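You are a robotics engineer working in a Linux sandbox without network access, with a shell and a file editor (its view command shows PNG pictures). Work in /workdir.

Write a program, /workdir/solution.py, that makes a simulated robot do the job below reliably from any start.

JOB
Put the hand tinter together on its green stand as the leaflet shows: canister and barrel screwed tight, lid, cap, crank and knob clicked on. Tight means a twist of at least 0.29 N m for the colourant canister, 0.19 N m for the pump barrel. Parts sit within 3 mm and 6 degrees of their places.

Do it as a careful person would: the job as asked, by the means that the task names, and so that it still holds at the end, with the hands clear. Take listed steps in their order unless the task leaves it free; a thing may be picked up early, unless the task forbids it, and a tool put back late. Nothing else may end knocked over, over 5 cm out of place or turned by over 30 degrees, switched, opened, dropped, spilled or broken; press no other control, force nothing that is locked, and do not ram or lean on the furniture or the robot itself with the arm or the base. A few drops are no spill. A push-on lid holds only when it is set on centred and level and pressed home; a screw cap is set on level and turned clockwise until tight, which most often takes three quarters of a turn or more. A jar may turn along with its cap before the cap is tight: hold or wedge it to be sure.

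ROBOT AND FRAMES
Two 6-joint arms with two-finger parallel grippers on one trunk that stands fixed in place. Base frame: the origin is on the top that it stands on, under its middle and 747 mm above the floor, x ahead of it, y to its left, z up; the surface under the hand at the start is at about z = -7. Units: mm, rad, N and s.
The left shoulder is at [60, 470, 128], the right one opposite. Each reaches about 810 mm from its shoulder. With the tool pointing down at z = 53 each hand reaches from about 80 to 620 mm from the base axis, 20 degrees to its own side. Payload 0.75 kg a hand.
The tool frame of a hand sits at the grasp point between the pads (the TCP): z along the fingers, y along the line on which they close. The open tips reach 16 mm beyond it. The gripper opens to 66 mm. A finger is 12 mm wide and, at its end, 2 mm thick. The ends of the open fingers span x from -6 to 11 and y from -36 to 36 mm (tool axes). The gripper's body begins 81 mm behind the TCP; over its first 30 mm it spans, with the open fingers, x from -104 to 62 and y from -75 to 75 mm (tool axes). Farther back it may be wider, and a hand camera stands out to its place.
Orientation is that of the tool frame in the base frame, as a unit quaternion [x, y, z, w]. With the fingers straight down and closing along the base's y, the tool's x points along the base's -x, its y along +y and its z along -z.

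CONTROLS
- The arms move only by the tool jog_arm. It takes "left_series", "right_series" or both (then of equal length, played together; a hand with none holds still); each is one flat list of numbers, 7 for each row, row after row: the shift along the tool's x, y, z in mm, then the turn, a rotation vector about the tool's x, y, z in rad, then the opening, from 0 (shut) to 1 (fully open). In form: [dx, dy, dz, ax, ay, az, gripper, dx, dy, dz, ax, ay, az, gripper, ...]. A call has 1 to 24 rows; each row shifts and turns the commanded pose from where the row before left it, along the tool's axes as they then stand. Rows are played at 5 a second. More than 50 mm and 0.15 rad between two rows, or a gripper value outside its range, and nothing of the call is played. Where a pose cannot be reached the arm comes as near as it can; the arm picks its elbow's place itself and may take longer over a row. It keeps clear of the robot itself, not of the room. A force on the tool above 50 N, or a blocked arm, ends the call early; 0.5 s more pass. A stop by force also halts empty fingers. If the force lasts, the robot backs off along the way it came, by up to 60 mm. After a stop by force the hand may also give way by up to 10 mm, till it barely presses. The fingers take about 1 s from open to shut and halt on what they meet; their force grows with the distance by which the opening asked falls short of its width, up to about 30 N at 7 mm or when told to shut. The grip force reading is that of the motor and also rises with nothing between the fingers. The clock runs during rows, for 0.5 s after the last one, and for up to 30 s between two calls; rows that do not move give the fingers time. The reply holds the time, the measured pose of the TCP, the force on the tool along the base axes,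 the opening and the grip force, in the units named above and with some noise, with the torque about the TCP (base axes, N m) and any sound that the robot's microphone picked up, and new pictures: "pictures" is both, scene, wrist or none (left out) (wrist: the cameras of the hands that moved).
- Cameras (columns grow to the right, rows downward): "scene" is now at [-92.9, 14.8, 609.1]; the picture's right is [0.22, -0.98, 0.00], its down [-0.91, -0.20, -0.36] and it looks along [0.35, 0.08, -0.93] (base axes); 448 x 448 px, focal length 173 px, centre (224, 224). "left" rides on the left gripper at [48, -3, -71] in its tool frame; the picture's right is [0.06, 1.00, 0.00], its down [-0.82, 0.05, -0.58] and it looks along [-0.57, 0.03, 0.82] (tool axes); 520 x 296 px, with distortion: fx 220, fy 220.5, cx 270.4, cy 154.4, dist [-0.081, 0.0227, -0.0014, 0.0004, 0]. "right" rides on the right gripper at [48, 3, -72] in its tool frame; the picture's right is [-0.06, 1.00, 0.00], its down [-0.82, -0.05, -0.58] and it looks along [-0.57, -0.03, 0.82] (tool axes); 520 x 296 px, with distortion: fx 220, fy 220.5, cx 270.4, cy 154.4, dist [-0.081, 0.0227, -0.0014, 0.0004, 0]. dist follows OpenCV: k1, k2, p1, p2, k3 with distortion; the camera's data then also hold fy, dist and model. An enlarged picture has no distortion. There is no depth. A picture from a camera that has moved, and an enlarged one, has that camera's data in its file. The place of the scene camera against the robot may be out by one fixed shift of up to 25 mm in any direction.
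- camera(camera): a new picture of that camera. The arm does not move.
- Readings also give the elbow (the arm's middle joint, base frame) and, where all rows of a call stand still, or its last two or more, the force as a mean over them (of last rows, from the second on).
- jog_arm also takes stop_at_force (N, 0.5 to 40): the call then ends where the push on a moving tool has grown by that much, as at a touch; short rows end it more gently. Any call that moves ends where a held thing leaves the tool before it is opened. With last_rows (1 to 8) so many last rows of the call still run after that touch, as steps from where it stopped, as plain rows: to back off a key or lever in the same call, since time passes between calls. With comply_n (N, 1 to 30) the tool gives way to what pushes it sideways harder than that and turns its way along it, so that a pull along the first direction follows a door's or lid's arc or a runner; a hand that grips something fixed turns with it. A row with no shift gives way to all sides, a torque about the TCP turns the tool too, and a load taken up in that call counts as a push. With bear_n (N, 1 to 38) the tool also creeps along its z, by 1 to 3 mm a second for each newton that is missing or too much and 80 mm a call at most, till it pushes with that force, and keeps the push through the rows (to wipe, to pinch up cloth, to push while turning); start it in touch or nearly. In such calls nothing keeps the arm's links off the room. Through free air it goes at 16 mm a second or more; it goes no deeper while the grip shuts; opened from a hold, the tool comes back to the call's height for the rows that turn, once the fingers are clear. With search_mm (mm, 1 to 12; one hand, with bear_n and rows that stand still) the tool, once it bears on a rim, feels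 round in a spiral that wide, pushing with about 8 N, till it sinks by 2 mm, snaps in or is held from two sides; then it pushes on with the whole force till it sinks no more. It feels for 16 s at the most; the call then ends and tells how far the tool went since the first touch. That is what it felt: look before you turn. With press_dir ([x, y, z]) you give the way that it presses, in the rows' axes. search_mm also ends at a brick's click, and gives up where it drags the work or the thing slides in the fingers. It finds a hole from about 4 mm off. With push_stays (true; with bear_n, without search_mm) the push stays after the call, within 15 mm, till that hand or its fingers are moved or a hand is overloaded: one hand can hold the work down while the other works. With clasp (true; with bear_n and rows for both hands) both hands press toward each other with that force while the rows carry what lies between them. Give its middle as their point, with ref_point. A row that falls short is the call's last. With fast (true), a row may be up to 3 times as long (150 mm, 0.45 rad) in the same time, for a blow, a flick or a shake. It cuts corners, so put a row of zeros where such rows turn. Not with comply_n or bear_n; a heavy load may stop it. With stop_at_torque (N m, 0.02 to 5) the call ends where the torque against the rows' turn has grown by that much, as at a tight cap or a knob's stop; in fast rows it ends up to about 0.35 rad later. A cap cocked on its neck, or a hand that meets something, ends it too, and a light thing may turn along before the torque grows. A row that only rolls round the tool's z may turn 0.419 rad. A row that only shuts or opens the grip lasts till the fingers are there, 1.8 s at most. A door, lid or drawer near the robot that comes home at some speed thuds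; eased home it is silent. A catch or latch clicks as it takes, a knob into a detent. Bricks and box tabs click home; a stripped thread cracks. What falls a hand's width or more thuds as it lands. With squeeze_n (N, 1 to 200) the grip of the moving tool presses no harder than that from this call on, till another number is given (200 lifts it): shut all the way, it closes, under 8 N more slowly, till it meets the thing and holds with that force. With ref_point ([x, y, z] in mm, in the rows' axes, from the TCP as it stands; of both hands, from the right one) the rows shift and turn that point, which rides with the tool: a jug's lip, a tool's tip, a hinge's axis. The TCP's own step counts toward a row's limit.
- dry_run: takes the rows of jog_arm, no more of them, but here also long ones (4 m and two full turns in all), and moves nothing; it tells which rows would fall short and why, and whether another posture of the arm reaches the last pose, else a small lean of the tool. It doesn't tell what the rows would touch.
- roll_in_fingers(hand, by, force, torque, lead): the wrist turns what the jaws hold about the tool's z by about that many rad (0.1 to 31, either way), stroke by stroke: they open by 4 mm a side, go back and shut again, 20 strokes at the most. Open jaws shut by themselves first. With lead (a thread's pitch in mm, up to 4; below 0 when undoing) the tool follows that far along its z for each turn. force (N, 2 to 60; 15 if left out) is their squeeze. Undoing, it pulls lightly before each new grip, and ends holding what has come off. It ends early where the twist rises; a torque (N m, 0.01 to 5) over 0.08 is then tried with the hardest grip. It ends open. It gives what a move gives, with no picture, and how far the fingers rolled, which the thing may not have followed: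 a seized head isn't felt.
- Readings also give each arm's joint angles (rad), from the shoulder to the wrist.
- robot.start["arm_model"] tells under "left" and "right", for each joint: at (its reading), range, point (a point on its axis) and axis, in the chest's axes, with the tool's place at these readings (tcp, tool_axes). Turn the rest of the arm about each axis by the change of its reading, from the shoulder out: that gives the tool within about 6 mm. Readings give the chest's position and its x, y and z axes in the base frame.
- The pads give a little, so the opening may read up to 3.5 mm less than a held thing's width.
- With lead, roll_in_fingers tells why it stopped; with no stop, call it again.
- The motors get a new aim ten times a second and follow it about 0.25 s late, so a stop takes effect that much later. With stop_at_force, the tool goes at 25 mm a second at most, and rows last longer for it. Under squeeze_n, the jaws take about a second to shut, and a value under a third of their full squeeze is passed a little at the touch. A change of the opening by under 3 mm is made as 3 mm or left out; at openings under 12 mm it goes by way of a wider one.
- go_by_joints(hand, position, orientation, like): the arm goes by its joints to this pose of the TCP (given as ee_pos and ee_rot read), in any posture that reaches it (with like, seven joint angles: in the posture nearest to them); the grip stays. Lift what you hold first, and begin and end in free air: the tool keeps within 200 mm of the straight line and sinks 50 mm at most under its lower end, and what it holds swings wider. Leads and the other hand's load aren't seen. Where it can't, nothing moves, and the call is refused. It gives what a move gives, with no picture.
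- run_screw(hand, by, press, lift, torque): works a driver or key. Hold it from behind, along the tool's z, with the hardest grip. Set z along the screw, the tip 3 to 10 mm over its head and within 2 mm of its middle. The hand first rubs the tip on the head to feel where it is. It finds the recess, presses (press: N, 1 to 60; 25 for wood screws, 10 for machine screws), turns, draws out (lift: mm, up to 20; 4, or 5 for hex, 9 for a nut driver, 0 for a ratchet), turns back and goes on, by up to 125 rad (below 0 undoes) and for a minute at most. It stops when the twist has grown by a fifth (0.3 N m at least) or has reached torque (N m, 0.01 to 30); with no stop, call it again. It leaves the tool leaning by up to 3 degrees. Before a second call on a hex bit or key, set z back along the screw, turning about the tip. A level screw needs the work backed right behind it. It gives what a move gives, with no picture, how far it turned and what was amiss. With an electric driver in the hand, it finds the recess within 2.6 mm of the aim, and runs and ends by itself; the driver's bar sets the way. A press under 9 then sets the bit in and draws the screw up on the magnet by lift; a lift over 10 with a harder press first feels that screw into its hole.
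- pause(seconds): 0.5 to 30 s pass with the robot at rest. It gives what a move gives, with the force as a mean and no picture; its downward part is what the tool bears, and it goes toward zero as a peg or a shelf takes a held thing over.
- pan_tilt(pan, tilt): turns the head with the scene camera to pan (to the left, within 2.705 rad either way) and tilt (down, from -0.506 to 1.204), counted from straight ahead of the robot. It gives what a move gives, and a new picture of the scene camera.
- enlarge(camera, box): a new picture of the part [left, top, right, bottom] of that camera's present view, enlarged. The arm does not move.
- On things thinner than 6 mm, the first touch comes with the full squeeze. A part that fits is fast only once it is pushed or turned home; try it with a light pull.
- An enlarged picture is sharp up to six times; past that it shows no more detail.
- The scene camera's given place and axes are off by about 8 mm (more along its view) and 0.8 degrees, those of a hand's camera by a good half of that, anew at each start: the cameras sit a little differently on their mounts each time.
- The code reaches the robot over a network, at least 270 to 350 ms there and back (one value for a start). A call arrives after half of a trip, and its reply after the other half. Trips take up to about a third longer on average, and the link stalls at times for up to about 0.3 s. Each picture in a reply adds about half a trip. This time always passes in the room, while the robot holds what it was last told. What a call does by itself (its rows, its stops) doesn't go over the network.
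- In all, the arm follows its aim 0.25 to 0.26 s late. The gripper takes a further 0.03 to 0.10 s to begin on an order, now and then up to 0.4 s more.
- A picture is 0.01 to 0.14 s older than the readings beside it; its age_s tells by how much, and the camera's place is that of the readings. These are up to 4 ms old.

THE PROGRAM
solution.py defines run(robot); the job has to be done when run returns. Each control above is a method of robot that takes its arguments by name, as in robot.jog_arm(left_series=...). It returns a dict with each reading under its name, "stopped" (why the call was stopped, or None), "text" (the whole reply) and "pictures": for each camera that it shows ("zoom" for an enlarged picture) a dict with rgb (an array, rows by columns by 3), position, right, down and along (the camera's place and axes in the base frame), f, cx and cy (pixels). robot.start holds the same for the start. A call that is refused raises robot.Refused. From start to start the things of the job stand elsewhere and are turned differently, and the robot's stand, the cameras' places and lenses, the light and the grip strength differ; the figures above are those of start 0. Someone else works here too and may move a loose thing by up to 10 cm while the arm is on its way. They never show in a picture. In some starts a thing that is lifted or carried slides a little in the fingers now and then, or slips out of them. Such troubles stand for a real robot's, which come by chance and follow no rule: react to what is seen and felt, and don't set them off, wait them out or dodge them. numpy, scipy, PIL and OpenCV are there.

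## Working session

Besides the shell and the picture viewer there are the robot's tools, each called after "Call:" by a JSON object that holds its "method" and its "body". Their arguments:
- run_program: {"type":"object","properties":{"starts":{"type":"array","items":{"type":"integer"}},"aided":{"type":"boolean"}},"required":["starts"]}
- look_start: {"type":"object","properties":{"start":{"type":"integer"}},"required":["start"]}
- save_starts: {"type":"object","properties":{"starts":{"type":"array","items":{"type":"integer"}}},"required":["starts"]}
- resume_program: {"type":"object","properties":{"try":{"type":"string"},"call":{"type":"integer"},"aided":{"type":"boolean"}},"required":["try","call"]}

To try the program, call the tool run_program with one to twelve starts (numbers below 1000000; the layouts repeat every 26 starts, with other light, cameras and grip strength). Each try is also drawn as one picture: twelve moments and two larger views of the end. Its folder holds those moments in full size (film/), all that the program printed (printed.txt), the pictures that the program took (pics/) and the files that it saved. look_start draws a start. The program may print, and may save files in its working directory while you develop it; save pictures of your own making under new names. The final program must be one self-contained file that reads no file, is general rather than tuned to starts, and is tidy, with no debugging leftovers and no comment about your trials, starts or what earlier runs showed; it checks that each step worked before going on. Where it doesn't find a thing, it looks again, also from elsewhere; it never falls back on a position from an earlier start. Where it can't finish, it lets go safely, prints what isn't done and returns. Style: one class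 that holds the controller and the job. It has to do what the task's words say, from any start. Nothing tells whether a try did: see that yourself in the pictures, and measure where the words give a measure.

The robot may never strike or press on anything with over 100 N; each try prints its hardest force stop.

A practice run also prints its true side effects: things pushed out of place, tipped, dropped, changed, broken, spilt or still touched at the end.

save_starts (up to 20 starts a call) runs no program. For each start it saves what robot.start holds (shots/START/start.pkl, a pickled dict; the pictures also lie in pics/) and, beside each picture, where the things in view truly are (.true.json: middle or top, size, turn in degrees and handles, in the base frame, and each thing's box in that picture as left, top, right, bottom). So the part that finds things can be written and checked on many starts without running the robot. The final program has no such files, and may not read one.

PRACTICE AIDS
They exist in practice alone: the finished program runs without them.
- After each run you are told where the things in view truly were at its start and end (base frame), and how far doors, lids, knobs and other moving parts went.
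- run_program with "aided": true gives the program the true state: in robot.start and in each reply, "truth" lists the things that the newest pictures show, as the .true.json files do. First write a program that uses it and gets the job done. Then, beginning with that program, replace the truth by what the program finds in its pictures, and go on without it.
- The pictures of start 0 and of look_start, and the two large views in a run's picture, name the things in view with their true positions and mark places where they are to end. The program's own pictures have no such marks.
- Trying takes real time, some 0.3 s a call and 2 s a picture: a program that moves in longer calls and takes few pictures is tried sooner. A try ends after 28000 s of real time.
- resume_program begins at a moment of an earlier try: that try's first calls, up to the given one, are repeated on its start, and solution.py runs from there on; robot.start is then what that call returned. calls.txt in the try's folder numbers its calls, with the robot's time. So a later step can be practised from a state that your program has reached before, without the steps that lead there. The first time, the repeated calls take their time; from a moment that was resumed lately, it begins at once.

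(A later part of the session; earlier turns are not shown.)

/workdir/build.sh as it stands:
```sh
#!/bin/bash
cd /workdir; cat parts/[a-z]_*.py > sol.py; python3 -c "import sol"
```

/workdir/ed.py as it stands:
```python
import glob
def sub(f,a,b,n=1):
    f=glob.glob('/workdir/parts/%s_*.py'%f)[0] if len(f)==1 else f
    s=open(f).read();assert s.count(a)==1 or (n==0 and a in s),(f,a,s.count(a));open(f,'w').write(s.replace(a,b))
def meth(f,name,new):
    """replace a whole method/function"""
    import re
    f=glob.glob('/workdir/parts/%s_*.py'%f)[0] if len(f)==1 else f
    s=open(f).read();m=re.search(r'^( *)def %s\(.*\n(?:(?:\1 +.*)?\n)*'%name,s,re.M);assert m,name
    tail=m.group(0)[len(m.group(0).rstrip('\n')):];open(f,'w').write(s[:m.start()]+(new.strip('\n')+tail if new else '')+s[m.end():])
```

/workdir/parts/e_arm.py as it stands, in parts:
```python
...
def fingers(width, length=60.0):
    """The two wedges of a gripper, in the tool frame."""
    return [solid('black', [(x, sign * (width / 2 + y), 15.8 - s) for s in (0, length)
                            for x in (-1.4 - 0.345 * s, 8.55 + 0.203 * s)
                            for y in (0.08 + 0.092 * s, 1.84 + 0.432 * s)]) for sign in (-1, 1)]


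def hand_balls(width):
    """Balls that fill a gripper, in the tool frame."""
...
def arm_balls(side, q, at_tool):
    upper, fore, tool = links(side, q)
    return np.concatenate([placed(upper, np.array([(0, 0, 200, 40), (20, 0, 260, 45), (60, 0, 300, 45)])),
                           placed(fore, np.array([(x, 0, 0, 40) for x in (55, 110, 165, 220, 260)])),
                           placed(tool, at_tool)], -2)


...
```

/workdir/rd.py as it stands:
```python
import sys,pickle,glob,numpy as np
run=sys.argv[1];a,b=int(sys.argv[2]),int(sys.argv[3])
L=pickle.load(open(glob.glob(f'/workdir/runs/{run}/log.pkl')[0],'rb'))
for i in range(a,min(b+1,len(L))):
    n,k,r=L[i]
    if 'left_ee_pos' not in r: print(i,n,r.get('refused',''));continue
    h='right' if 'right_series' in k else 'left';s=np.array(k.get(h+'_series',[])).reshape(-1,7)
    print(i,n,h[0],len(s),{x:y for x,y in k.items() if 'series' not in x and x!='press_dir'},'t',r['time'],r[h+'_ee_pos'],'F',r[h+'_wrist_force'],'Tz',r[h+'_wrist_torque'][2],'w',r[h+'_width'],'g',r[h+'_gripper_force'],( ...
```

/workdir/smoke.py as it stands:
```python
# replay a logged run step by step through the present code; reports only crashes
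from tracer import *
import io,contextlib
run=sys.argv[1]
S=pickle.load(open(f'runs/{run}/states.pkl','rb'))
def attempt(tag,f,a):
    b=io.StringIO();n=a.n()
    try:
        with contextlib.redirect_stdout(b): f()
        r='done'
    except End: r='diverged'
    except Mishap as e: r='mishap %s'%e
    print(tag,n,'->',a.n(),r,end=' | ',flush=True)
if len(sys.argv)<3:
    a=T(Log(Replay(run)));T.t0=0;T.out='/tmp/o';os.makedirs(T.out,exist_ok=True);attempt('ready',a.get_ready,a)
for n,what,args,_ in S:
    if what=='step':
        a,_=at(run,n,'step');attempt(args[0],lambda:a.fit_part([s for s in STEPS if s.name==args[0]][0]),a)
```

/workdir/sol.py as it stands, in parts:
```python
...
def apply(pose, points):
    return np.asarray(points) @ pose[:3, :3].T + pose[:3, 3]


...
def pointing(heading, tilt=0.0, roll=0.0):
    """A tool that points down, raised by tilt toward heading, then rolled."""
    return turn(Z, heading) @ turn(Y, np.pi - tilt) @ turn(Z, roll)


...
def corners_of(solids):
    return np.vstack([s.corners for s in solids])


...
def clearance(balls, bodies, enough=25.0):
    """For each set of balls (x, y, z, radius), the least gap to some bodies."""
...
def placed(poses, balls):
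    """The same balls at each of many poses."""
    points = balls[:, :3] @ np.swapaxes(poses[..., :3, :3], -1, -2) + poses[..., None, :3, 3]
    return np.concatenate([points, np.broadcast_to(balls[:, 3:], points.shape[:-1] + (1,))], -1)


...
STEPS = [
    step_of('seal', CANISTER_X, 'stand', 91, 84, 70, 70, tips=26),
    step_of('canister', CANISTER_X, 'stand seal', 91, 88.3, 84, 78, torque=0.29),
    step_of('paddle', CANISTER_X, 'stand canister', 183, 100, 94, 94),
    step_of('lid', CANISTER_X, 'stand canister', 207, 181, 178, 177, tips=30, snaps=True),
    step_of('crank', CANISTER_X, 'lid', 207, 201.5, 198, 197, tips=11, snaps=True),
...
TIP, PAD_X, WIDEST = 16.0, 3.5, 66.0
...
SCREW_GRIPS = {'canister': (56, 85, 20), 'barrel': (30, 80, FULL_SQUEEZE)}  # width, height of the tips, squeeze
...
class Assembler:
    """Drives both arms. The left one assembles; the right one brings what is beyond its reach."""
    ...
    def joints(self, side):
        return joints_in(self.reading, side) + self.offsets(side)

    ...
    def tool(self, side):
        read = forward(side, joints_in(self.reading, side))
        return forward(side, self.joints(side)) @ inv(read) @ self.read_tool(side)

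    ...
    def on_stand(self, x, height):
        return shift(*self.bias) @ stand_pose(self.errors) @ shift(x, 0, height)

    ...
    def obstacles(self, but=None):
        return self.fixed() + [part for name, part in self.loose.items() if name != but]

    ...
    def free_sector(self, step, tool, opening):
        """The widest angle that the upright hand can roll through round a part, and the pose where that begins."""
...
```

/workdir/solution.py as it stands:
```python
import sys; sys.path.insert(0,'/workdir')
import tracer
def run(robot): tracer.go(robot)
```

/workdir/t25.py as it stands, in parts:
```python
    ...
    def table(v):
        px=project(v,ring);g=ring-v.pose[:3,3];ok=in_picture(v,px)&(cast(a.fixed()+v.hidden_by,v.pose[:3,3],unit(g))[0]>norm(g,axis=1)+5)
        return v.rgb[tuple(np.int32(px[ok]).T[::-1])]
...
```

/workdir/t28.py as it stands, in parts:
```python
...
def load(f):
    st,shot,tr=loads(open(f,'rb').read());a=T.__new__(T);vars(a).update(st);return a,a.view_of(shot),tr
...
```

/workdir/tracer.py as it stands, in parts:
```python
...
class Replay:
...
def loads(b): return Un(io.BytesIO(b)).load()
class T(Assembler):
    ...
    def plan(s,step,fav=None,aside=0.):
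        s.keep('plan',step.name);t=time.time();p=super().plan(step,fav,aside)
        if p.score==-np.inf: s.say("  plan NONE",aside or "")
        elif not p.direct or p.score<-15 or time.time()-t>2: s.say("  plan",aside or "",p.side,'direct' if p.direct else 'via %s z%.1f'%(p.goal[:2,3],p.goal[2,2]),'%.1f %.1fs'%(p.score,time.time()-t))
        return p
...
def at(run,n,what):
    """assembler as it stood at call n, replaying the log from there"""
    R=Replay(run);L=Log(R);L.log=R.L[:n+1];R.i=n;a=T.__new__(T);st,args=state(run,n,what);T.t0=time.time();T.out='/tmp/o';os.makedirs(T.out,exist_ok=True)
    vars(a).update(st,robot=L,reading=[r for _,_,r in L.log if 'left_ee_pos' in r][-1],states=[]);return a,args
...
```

```bash
cd /workdir && grep -c 'fingers met' runs/0{57,59,60}*/trace.txt | grep -v ':0'; for x in "143 357 362" "145 332 337" "146 298 303" "144 394 399"; do set -- $x; ./py rd.py 066_start$1 $2 $3 | cut -c1-200; echo; done; ./py rd.py 066_start146 316 322
```

```text
runs/057_start107/trace.txt:1
runs/059_start117/trace.txt:1
runs/060_start129/trace.txt:1
runs/060_start135/trace.txt:1
357 jog_arm l 5 {'stop_at_force': 22.0} t 657.7 [427.5, 184.5, 28.4] F [0.3, 0.7, 1.4] Tz -0.06 w 30.1 g 0.0 
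358 jog_arm l 4 {'stop_at_force': 22.0} t 659.5 [429.3, 173.0, 24.0] F [-2.2, 2.0, 1.8] Tz -0.07 w 30.1 g 0.1 
359 jog_arm l 3 {'stop_at_force': 22.0} t 661.1 [425.7, 167.1, 16.7] F [0.2, 1.2, 1.3] Tz -0.02 w 30.1 g 0.0 
360 jog_arm l 2 {'stop_at_force': 22.0} t 662.3 [426.5, 164.5, 14.2] F [-3.0, 2.4, 5.3] Tz 0.32 w 30.1 g 0.0 
361 jog_arm l 2 {'stop_at_force': 22.0} t 663.6 [429.7, 163.2, 14.0] F [-5.6, 4.4, 6.4] Tz 0.29 w 30.1 g 0.0 
362 jog_arm l 1 {'stop_at_force': 22.0} t 664.8 [429.3, 163.1, 14.1] F [0.5, 4.1, 12.2] Tz 0.5 w 30.1 g 0.1 

332 jog_arm l 5 {'stop_at_force': 22.0} t 659.0 [327.8, 458.8, 20.3] F [0.2, 0.1, 0.9] Tz -0.01 w 31.1 g 0.0 
333 jog_arm l 4 {'stop_at_force': 22.0} t 660.7 [325.0, 446.4, 11.5] F [0.2, 0.9, 2.8] Tz 0.01 w 31.1 g 0.1 
334 jog_arm l 3 {'stop_at_force': 22.0} t 662.2 [325.0, 440.4, 4.6] F [0.0, 0.5, 1.9] Tz -0.01 w 31.1 g 0.1 
335 jog_arm l 2 {'stop_at_force': 22.0} t 663.4 [326.3, 439.6, 2.5] F [-0.6, 2.0, 13.1] Tz 0.34 w 31.1 g 0.1 
336 jog_arm l 2 {'stop_at_force': 22.0} t 664.8 [327.5, 439.3, 1.7] F [-2.0, 3.8, 17.3] Tz 0.46 w 31.1 g 0.0 
337 jog_arm l 1 {'stop_at_force': 22.0} t 665.8 [327.6, 439.3, 1.6] F [-3.2, 5.0, 16.9] Tz 0.5 w 31.1 g 0.2 

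298 jog_arm l 5 {'stop_at_force': 22.0} t 590.6 [60.0, 252.7, 26.0] F [-1.7, -0.8, 0.6] Tz 0.06 w 30.9 g 0.0 
299 jog_arm l 4 {'stop_at_force': 22.0} t 592.2 [71.3, 254.1, 18.2] F [-1.1, -0.5, 1.4] Tz 0.05 w 30.9 g 0.1 
300 jog_arm l 2 {'stop_at_force': 22.0} t 593.5 [77.9, 254.5, 12.8] F [-1.2, -0.5, 0.8] Tz 0.0 w 30.9 g 0.1 
301 jog_arm l 2 {'stop_at_force': 22.0} t 594.8 [80.2, 254.2, 10.9] F [-2.5, 3.4, 14.2] Tz -0.5 w 30.9 g 0.1 
302 jog_arm l 2 {'stop_at_force': 22.0} t 596.1 [80.3, 253.0, 10.3] F [-2.6, 5.8, 23.8] Tz -0.72 w 30.9 g 0.1 
303 jog_arm l 1 {'stop_at_force': 22.0} t 597.3 [80.3, 253.0, 10.3] F [-3.0, 5.8, 24.3] Tz -0.7 w 30.9 g 0.0 

394 jog_arm l 5 {'stop_at_force': 22.0} t 701.0 [282.4, -132.3, 51.8] F [-2.3, 6.4, -0.4] Tz 0.06 w 29.8 g 0.0 
395 jog_arm l 4 {'stop_at_force': 22.0} t 702.7 [290.1, -138.5, 41.7] F [-1.0, 5.9, 0.7] Tz 0.0 w 29.8 g 0.0 
396 jog_arm l 2 {'stop_at_force': 22.0} t 703.9 [293.4, -142.4, 37.9] F [-2.4, 6.4, 0.9] Tz 0.02 w 29.8 g 0.0 
397 jog_arm l 2 {'stop_at_force': 22.0} t 705.2 [296.9, -145.3, 33.9] F [-1.6, 8.0, 0.3] Tz 0.07 w 29.8 g 0.1 
398 jog_arm l 2 {'stop_at_force': 22.0} t 706.5 [298.1, -149.5, 33.3] F [-0.7, 2.5, 0.6] Tz -0.02 w 29.8 g 0.1 
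399 jog_arm l 1 {'stop_at_force': 22.0} t 707.7 [297.0, -143.6, 22.6] F [1.3, -2.0, -0.2] Tz 0.01 w 29.8 g 0.0 

316 jog_arm l 5 {'stop_at_force': 22.0} t 616.8 [65.5, 251.8, 32.5] F [-0.7, -0.3, 1.4] Tz 0.0 w 30.9 g 0.1 
317 jog_arm l 4 {'stop_at_force': 22.0} t 618.5 [76.3, 253.2, 24.6] F [-0.4, -0.9, 0.9] Tz 0.01 w 30.9 g 0.1 
318 jog_arm l 3 {'stop_at_force': 22.0} t 619.9 [82.8, 253.2, 18.3] F [-0.4, -1.0, 1.7] Tz -0.02 w 30.9 g 0.1 
319 jog_arm l 2 {'stop_at_force': 22.0} t 621.3 [87.6, 254.6, 14.8] F [-0.6, -0.4, 1.4] Tz 0.03 w 30.9 g 0.0 
320 jog_arm l 1 {'stop_at_force': 22.0} t 622.4 [90.3, 254.7, 12.5] F [0.0, 0.2, 1.9] Tz 0.02 w 30.9 g 0.1 
321 jog_arm l 1 {'squeeze_n': 200} t 623.7 [90.7, 254.8, 12.3] F [-1.4, -1.3, 2.7] Tz -0.02 w 20.7 g 33.0 
322 jog_arm l 10 {'stop_at_force': 27.0} t 626.7 [91.0, 255.3, 55.4] F [1.1, 0.3, -2.9] Tz -0.05 w 20.7 g 33.3 
```

```bash
cd /workdir && cat > t42.py <<'E'
# slips and carry heights
from tracer import *
from multiprocessing import Pool
def one(r):
    run=os.path.basename(r);out=[];H=[]
    try: L=Replay(run).L;S=pickle.load(open(f'{r}/states.pkl','rb'))
    except Exception: return out,H
    steps=[(x[0],x[2][0]) for x in S if x[1]=='step']
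    name=lambda i:[n for k,n in steps if k<=i][-1]
    hold=None
    for i,(m,k,x) in enumerate(L):
        if m!='jog_arm' or 'left_ee_pos' not in x: continue
        h='right' if 'right_series' in k else 'left'
        if 'squeeze_n' in k: hold=[i,x['time'],[],x[h+'_width'],x[h+'_ee_pos'][2]]
        if hold and k[h+'_series'][-1]>0:
            if len(hold[2])>6: H.append((name(hold[0]),max(z for z,_,_ in hold[2]),hold[2][-1][0],x['time']-hold[1]))
            hold=None
        if hold:
            if 'left the tool' in (x['stopped'] or '') or (x[h+'_width']<hold[3]/2):
                out.append('%s %4d %-8s %s after %.0fs z %.0f->%.0f w0 %.1f last %s %s'%(run,i,name(i),h[0],x['time']-hold[1],hold[2][-1][0] if hold[2] else -1,x[h+'_ee_pos'][2],hold[3],[(w,g) for _,w,g in hold[2][-2:]],[l for l in x['text'].split('\n') if l.startswith('heard')]));hold=None
            else: hold[2].append((x[h+'_ee_pos'][2],x[h+'_width'],x[h+'_gripper_force']))
    return out,H
with Pool(2) as p: R=p.map(one,[r for q in sys.argv[1:] for r in sorted(glob.glob('runs/'+q))])
print(len(R));print('\n'.join(sorted(sum([r[0] for r in R],[]),key=lambda s:s.split()[2])))
H=sum([r[1] for r in R],[])
for st in STEPS:
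    a=np.array([h[1:] for h in H if h[0]==st.name and h[2]>60]);print(st.name,len(a),'extra height pct',np.percentile(a[:,0]-a[:,1],[10,50,75,90,100]),'time',np.median(a[:,2]).round())
E
./py t42.py '050*' '051*' '057*' '059*' '060*' '066*'
```

```text
72
051_start83  471 barrel   l after 3s z 23->60 w0 34.2 last [(34.2, 32.6)] []
057_start113  508 barrel   l after 3s z 13->49 w0 28.6 last [(28.6, 33.2)] []
050_start58  155 canister l after 7s z 69->156 w0 55.0 last [(55.0, 33.2), (55.0, 32.9)] []
050_start90  131 canister l after 7s z 80->251 w0 55.0 last [(55.0, 32.9), (55.0, 32.7)] ['heard: thud']
050_start90  778 collar   l after 6s z 63->235 w0 22.9 last [(22.9, 33.7), (22.9, 32.4)] ['heard: thud']
051_start80  360 crank    l after 7s z 58->310 w0 20.4 last [(20.4, 32.8), (20.4, 32.6)] ['heard: thud']
051_start84  390 crank    l after 6s z 58->241 w0 20.6 last [(20.6, 32.8), (20.6, 33.2)] ['heard: thud']
066_start142  450 crank    l after 3s z 16->54 w0 20.8 last [(20.8, 32.9)] []
066_start141  747 knob     l after 6s z 71->254 w0 28.2 last [(28.2, 32.9), (28.2, 33.0)] ['heard: thud']
066_start139  291 lid      l after 12s z 327->330 w0 55.9 last [(55.9, 33.0), (55.9, 32.9)] ['heard: thud, thud']
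050_start60  704 plunger  l after 4s z 89->131 w0 10.5 last [(10.5, 32.8)] []
051_start85  101 seal     l after 39s z 87->86 w0 37.0 last [(37.4, 3.1), (37.2, 1.6)] []
057_start116   99 seal     l after 31s z 86->82 w0 37.0 last [(37.5, 4.3), (37.0, 2.3)] []
060_start133  110 seal     l after 35s z 88->83 w0 36.7 last [(37.1, 4.4), (36.7, 3.3)] []
066_start142  119 seal     l after 26s z 86->82 w0 35.6 last [(36.7, 3.4), (36.7, 3.4)] []
066_start143  106 seal     l after 43s z 87->83 w0 35.6 last [(36.7, 3.0), (36.7, 2.7)] []
050_start90  456 valve    l after 7s z 72->156 w0 14.5 last [(14.5, 32.4), (14.5, 32.8)] ['heard: thud']
051_start84  497 valve    l after 13s z 109->108 w0 14.4 last [(14.4, 32.8), (14.6, 0.0)] []
057_start109  458 valve    l after 13s z 251->145 w0 14.5 last [(14.5, 33.7), (14.5, 32.8)] []
seal 70 extra height pct [47.3 65.6 67.7 71.3 83.4] time 32.0
canister 69 extra height pct [ 55.2  81.3  87.3  98.3 167.4] time 30.0
paddle 70 extra height pct [149.8 152.8 155.8 156.9 161.1] time 57.0
lid 68 extra height pct [ 54.   71.6  77.2  88.8 136.4] time 35.0
crank 68 extra height pct [ 48.8  81.7  95.8 114.4 143.7] time 33.0
valve 66 extra height pct [ 32.9  55.2 128.8 197.4 364.3] time 29.0
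barrel 93 extra height pct [ 62.3  85.3 117.  157.  253.4] time 31.0
plunger 74 extra height pct [111.5 125.9 129.9 139.1 264.9] time 50.0
cap 67 extra height pct [ 70.  100.9 115.8 150.5 220.8] time 42.0
collar 67 extra height pct [ 65.5  82.6  92.2 118.1 144.3] time 36.0
knob 67 extra height pct [ 53.9  64.7  69.8  79.3 109.4] time 28.0
```

```bash
cd /workdir && cat > t43.py <<'E'
from tracer import *
for run,n,ks in(('066_start143',363,range(358,363)),('066_start145',338,range(333,338)),('066_start146',304,range(299,304))):
    a,_=at(run,n,'step');L=a.robot.r.L
    S=[x for x in pickle.load(open(f'runs/{run}/states.pkl','rb')) if x[0]<n and x[1]=='plan'][-1];c=loads(S[3])['loose']['crank']
    for k in ks:
        a.reading=L[k][2];t=a.tool('left');w=a.reading['left_width']
        P=apply(t,corners_of(fingers(w)));b=placed(t,hand_balls(w))
        print(run,k,'yz %.2f zz %.2f'%(t[2,1],t[2,2]),'finger low %.1f'%(P[:,2].min()-a.table.height),'balls %.1f'%((b[:,2]-b[:,3]).min()-a.table.height),'big %.1f'%((b[:,2]-b[:,3])[b[:,3]>=11].min()-a.table.height),hand_balls(w)[b[:,3]>=11][(b[:,2]-b[:,3])[b[:,3]>=11].argmin()],'crank %.1f'%clearance(b[None],[c])[0],'others %.1f'%clearance(arm_balls('left',a.joints('left')[None],hand_balls(w)),a.obstacles('crank'))[0],a.reading['left_wrist_force'],a.reading['left_wrist_torque'])
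    print(t)
E
./py t43.py; grep -n -A26 '^def hand_balls' parts/e_arm.py
```

```text
066_start143 358 yz 0.12 zz -0.64 finger low 17.0 balls 16.9 big 18.8 [ -82.   -8. -129.   30.] crank 11.3 others 25.0 [-2.2, 2.0, 1.8] [-0.02, 0.07, -0.07]
066_start143 359 yz 0.13 zz -0.64 finger low 9.4 balls 9.3 big 11.2 [ -82.   -8. -129.   30.] crank 5.6 others 25.0 [0.2, 1.2, 1.3] [0.0, 0.04, -0.02]
066_start143 360 yz 0.12 zz -0.64 finger low 6.9 balls 6.9 big 8.6 [ -82.   -8. -129.   30.] crank 3.5 others 25.0 [-3.0, 2.4, 5.3] [0.79, -0.04, 0.32]
066_start143 361 yz 0.13 zz -0.63 finger low 6.7 balls 6.7 big 8.4 [ -82.   -8. -129.   30.] crank 0.2 others 25.0 [-5.6, 4.4, 6.4] [0.88, -0.05, 0.29]
066_start143 362 yz 0.12 zz -0.63 finger low 6.9 balls 6.9 big 8.4 [ -82.   -8. -129.   30.] crank 0.4 others 25.0 [0.5, 4.1, 12.2] [1.91, -0.13, 0.5]
[[  0.1  -1.   -0.1 442.4]
 [ -0.6   0.   -0.8 166.1]
 [  0.8   0.1  -0.6  18.9]
 [  0.    0.    0.    1. ]]
066_start145 333 yz 0.12 zz -0.63 finger low 15.1 balls 15.0 big 16.0 [ -82.   -8. -129.   30.] crank 12.0 others 25.0 [0.2, 0.9, 2.8] [-0.05, 0.06, 0.01]
066_start145 334 yz 0.13 zz -0.63 finger low 8.1 balls 8.0 big 9.5 [ -82.   -8. -129.   30.] crank 5.9 others 25.0 [0.0, 0.5, 1.9] [-0.02, 0.09, -0.01]
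066_start145 335 yz 0.12 zz -0.64 finger low 6.0 balls 5.9 big 8.0 [ -82.   -8. -129.   30.] crank 3.5 others 25.0 [-0.6, 2.0, 13.1] [1.93, -0.08, 0.34]
066_start145 336 yz 0.12 zz -0.64 finger low 5.1 balls 5.1 big 8.1 [ -82.   -8. -129.   30.] crank 1.9 others 25.0 [-2.0, 3.8, 17.3] [2.37, -0.06, 0.46]
066_start145 337 yz 0.12 zz -0.64 finger low 5.0 balls 5.0 big 8.0 [ -82.   -8. -129.   30.] crank 1.8 others 25.0 [-3.2, 5.0, 16.9] [2.41, -0.1, 0.5]
[[  0.1  -1.   -0.1 319.4]
 [ -0.6  -0.   -0.8 437.6]
 [  0.8   0.1  -0.6   8.8]
 [  0.    0.    0.    1. ]]
066_start146 299 yz -0.14 zz -0.64 finger low 15.8 balls 15.8 big 17.9 [ -82.    8. -129.   30.] crank 12.1 others 25.0 [-1.1, -0.5, 1.4] [0.05, -0.02, 0.05]
066_start146 300 yz -0.13 zz -0.64 finger low 10.5 balls 10.4 big 13.3 [ -82.    8. -129.   30.] crank 5.9 others 25.0 [-1.2, -0.5, 0.8] [0.06, -0.04, 0.0]
066_start146 301 yz -0.13 zz -0.64 finger low 8.6 balls 8.5 big 11.4 [ -82.    8. -129.   30.] crank 4.1 others 25.0 [-2.5, 3.4, 14.2] [-0.23, 1.9, -0.5]
066_start146 302 yz -0.13 zz -0.64 finger low 7.9 balls 7.9 big 11.4 [ -82.    8. -129.   30.] crank 2.7 others 25.0 [-2.6, 5.8, 23.8] [-0.14, 3.55, -0.72]
066_start146 303 yz -0.13 zz -0.64 finger low 7.9 balls 7.9 big 11.4 [ -82.    8. -129.   30.] crank 2.7 others 25.0 [-3.0, 5.8, 24.3] [-0.21, 3.52, -0.7]
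[[  0.6   0.    0.8  80.7]
 [ -0.1  -1.    0.1 250.4]
 [  0.8  -0.1  -0.6  11. ]
 [  0.    0.    0.    1. ]]
68:def hand_balls(width):
69-    """Balls that fill a gripper, in the tool frame."""
70-    finger = [(x, width / 2 + 0.96 + 0.262 * s, 15.8 - s, 0.88 + 0.17 * s) for s in (1, 4, 8, 13, 19, 26, 34, 43, 53)
71-              for x in np.linspace(-0.8 - 0.23 * s, 7.9 + 0.09 * s, 4)]
72-    finger += [(x, width / 2 + y, z, 15) for x in (-12, 12) for y in (18, 28) for z in (-56, -72)]
73-    rail = [(x, y, -95, 20) for x in (-13, 13) for y in np.linspace(-61, 61, 7)]
74-    camera = [(48, 0, -72, 20), (32, 0, -80, 15)]
75-    bracket = [(x, y, -129, 30) for x in (-82, -56) for y in (-8, 8)]
76-    wrist = [(0, 0, z, 42) for z in (-125, -155, -185, -215)]
77-    return np.vstack([finger, np.multiply(finger, (1, -1, 1, 1)), rail, camera, bracket, wrist])
78-
79-
80-def arm_balls(side, q, at_tool):
81-    upper, fore, tool = links(side, q)
82-    return np.concatenate([placed(upper, np.array([(0, 0, 200, 40), (20, 0, 260, 45), (60, 0, 300, 45)])),
83-                           placed(fore, np.array([(x, 0, 0, 40) for x in (55, 110, 165, 220, 260)])),
84-                           placed(tool, at_tool)], -2)
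85-
86-
87-# ---------------------------------------------------------------- grasps
88-
89-# Where a part may be held, the best place first: its width and height there, and how far the tips pass it.
90-SITES = {
91-    'seal': [(38, 4, 2), (38, 5, 1)],
92-    'canister': [(56, 80, 6), (56, 58, 6), (56, 36, 6), (56, 18, 6)],
93-    'paddle': [(12, 97, 4), (12, 98, 1.5), (12, 80, 3), (12, 13, 3)],
94-    'lid': [(58, 12, 4.5), (58, 13, 2), (58, 11, 1)],
```

```bash
cd /workdir && cat > t44.py <<'E'
# plan scores at the last plan before each take, for comparing hand models
from tracer import *
from multiprocessing import Pool
def one(r):
    run=os.path.basename(r);out={}
    S=pickle.load(open(f'{r}/states.pkl','rb'));a=None
    P=[x for x in S if x[1]=='plan'];seen={}
    for x in P: seen.setdefault(x[2][0],[]).append(x)
    R=Replay(run)
    for name,xs in seen.items():
        x=xs[min(2,len(xs)-1)];a=T.__new__(T);vars(a).update(loads(x[3]),robot=None,reading=[r for _,_,r in R.L[:x[0]+1] if 'left_ee_pos' in r][-1],states=[])
        st=[s for s in STEPS if s.name==name][0];p=Assembler.plan(a,st,None,0.)
        out[run,name]=(round(float(p.score),1),getattr(p,'direct',None))
        if st.torque:
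            w,h,_=SCREW_GRIPS[name];out[run,name+' sector']=(round(a.free_sector(st,a.on_stand(st.x,st.rest+h+TIP)@pointing(0),min(WIDEST,w+12))[0]*10,1),None)
    return out
with Pool(2) as p: R=p.map(one,[r for q in sys.argv[2:] for r in sorted(glob.glob('runs/'+q))],1)
pickle.dump({k:v for r in R for k,v in r.items()},open(sys.argv[1],'wb'))
E
cat > /tmp/e.py <<'E'
from ed import *
sub('e',"bracket = [(x, y, -129, 30) for x in (-82, -56) for y in (-8, 8)]\n","bracket = [(x, y, -129, 30) for x in (-82, -56) for y in (-8, 8)] + [(-96, y, -116, 19) for y in (-14, 14)]\n")
E
time ./py t44.py /tmp/old.pkl '060*' '066*' '059_start12[3-6]' && ./py /tmp/e.py && ./build.sh && ./py t44.py /tmp/new.pkl '060*' '066*' '059_start12[3-6]' && python3 -c "
import pickle
o,n=[pickle.load(open('/tmp/%s.pkl'%x,'rb')) for x in('old','new')]
print(len(o))
for k in o:
    if abs(o[k][0]-n[k][0])>2 or o[k][1]!=n[k][1]: print(k,o[k],n[k])
"
```

```text
Still running in the background as job /tmp/bash_jobs.1000/1ef82c67bf4d (pid 27105).
real	4m51.011s
user	9m27.033s
sys	0m4.755s
```

```bash
cat /tmp/bash_jobs.1000/1ef82c67bf4d/stdout
```

```text
356
('060_start128', 'cap') (-122.4, False) (-135.6, False)
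('060_start129', 'collar') (-19.0, True) (-22.7, True)
('060_start135', 'valve') (-36.1, True) (-42.6, True)
('066_start140', 'crank') (-13.4, True) (-15.7, True)
('066_start140', 'barrel') (-31.9, False) (-37.2, False)
('066_start141', 'crank') (-14.0, True) (-16.9, True)
('059_start125', 'crank') (-13.6, True) (-15.8, True)
('059_start126', 'crank') (-13.5, True) (-15.6, True)
```

```bash
cd /workdir && ./build.sh && ./py smoke.py 066_start140 x | tail -3; echo; cp sol.py solution.py; cp sol.py good_067.py; head -32 solution.py; grep -n -i -E 'truth|open\(|pickle|trial|earlier|debug|todo|start [0-9]|/workdir|imwrite' solution.py; python3 -m pyflakes solution.py 2>&1 | head -5; wc -l solution.py; awk 'length>125' solution.py | wc -l; grep -n '^class\|print(' solution.py
```

```text
seal 60 -> 107 done | canister 107 -> 181 done | paddle 181 -> 246 done | lid 246 -> 298 done | crank 298 -> 307 diverged | valve 350 -> 437 done | barrel 437 -> 445 mishap the arm fell short | plunger 632 -> 676 done | cap 676 -> 736 done | collar 736 -> 777 done | knob 777 -> 837 done | 
"""Assemble the hand tinter on its stand, in the order of its leaflet.

Every thing is modelled as a few coloured convex solids. The same models serve
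to find things in pictures, to measure them by their outlines, and to keep the
hands clear of them. Units are mm, rad, N and s.
"""
import re
from contextlib import contextmanager, suppress
from functools import lru_cache
from itertools import groupby, product
from types import SimpleNamespace as Record

import cv2
import numpy as np
from numpy.linalg import inv, norm
from scipy.ndimage import gaussian_filter1d
from scipy.optimize import least_squares
from scipy.spatial import ConvexHull, cKDTree
from scipy.spatial.transform import Rotation

DEG = np.pi / 180
X, Y, Z = np.eye(3)


# ---------------------------------------------------------------- poses

def frame(rotation=np.eye(3), position=(0, 0, 0)):
    pose = np.eye(4)
    pose[:3, :3], pose[:3, 3] = rotation, position
    return pose


python3.13: No module named pyflakes
2115 solution.py
0
931:class Mishap(Exception):
935:class Assembler:
2026:            print('Not done: the crank and the paddle are not both in line with the stand.')
2096:                print(f'While {what}: {trouble}')
2106:            print(f'Giving up: {trouble}. Not done: {", ".join([*self.to_do(), "lining up the crank"])}.')
2111:                print(f'While clearing the hands: {trouble}')
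```

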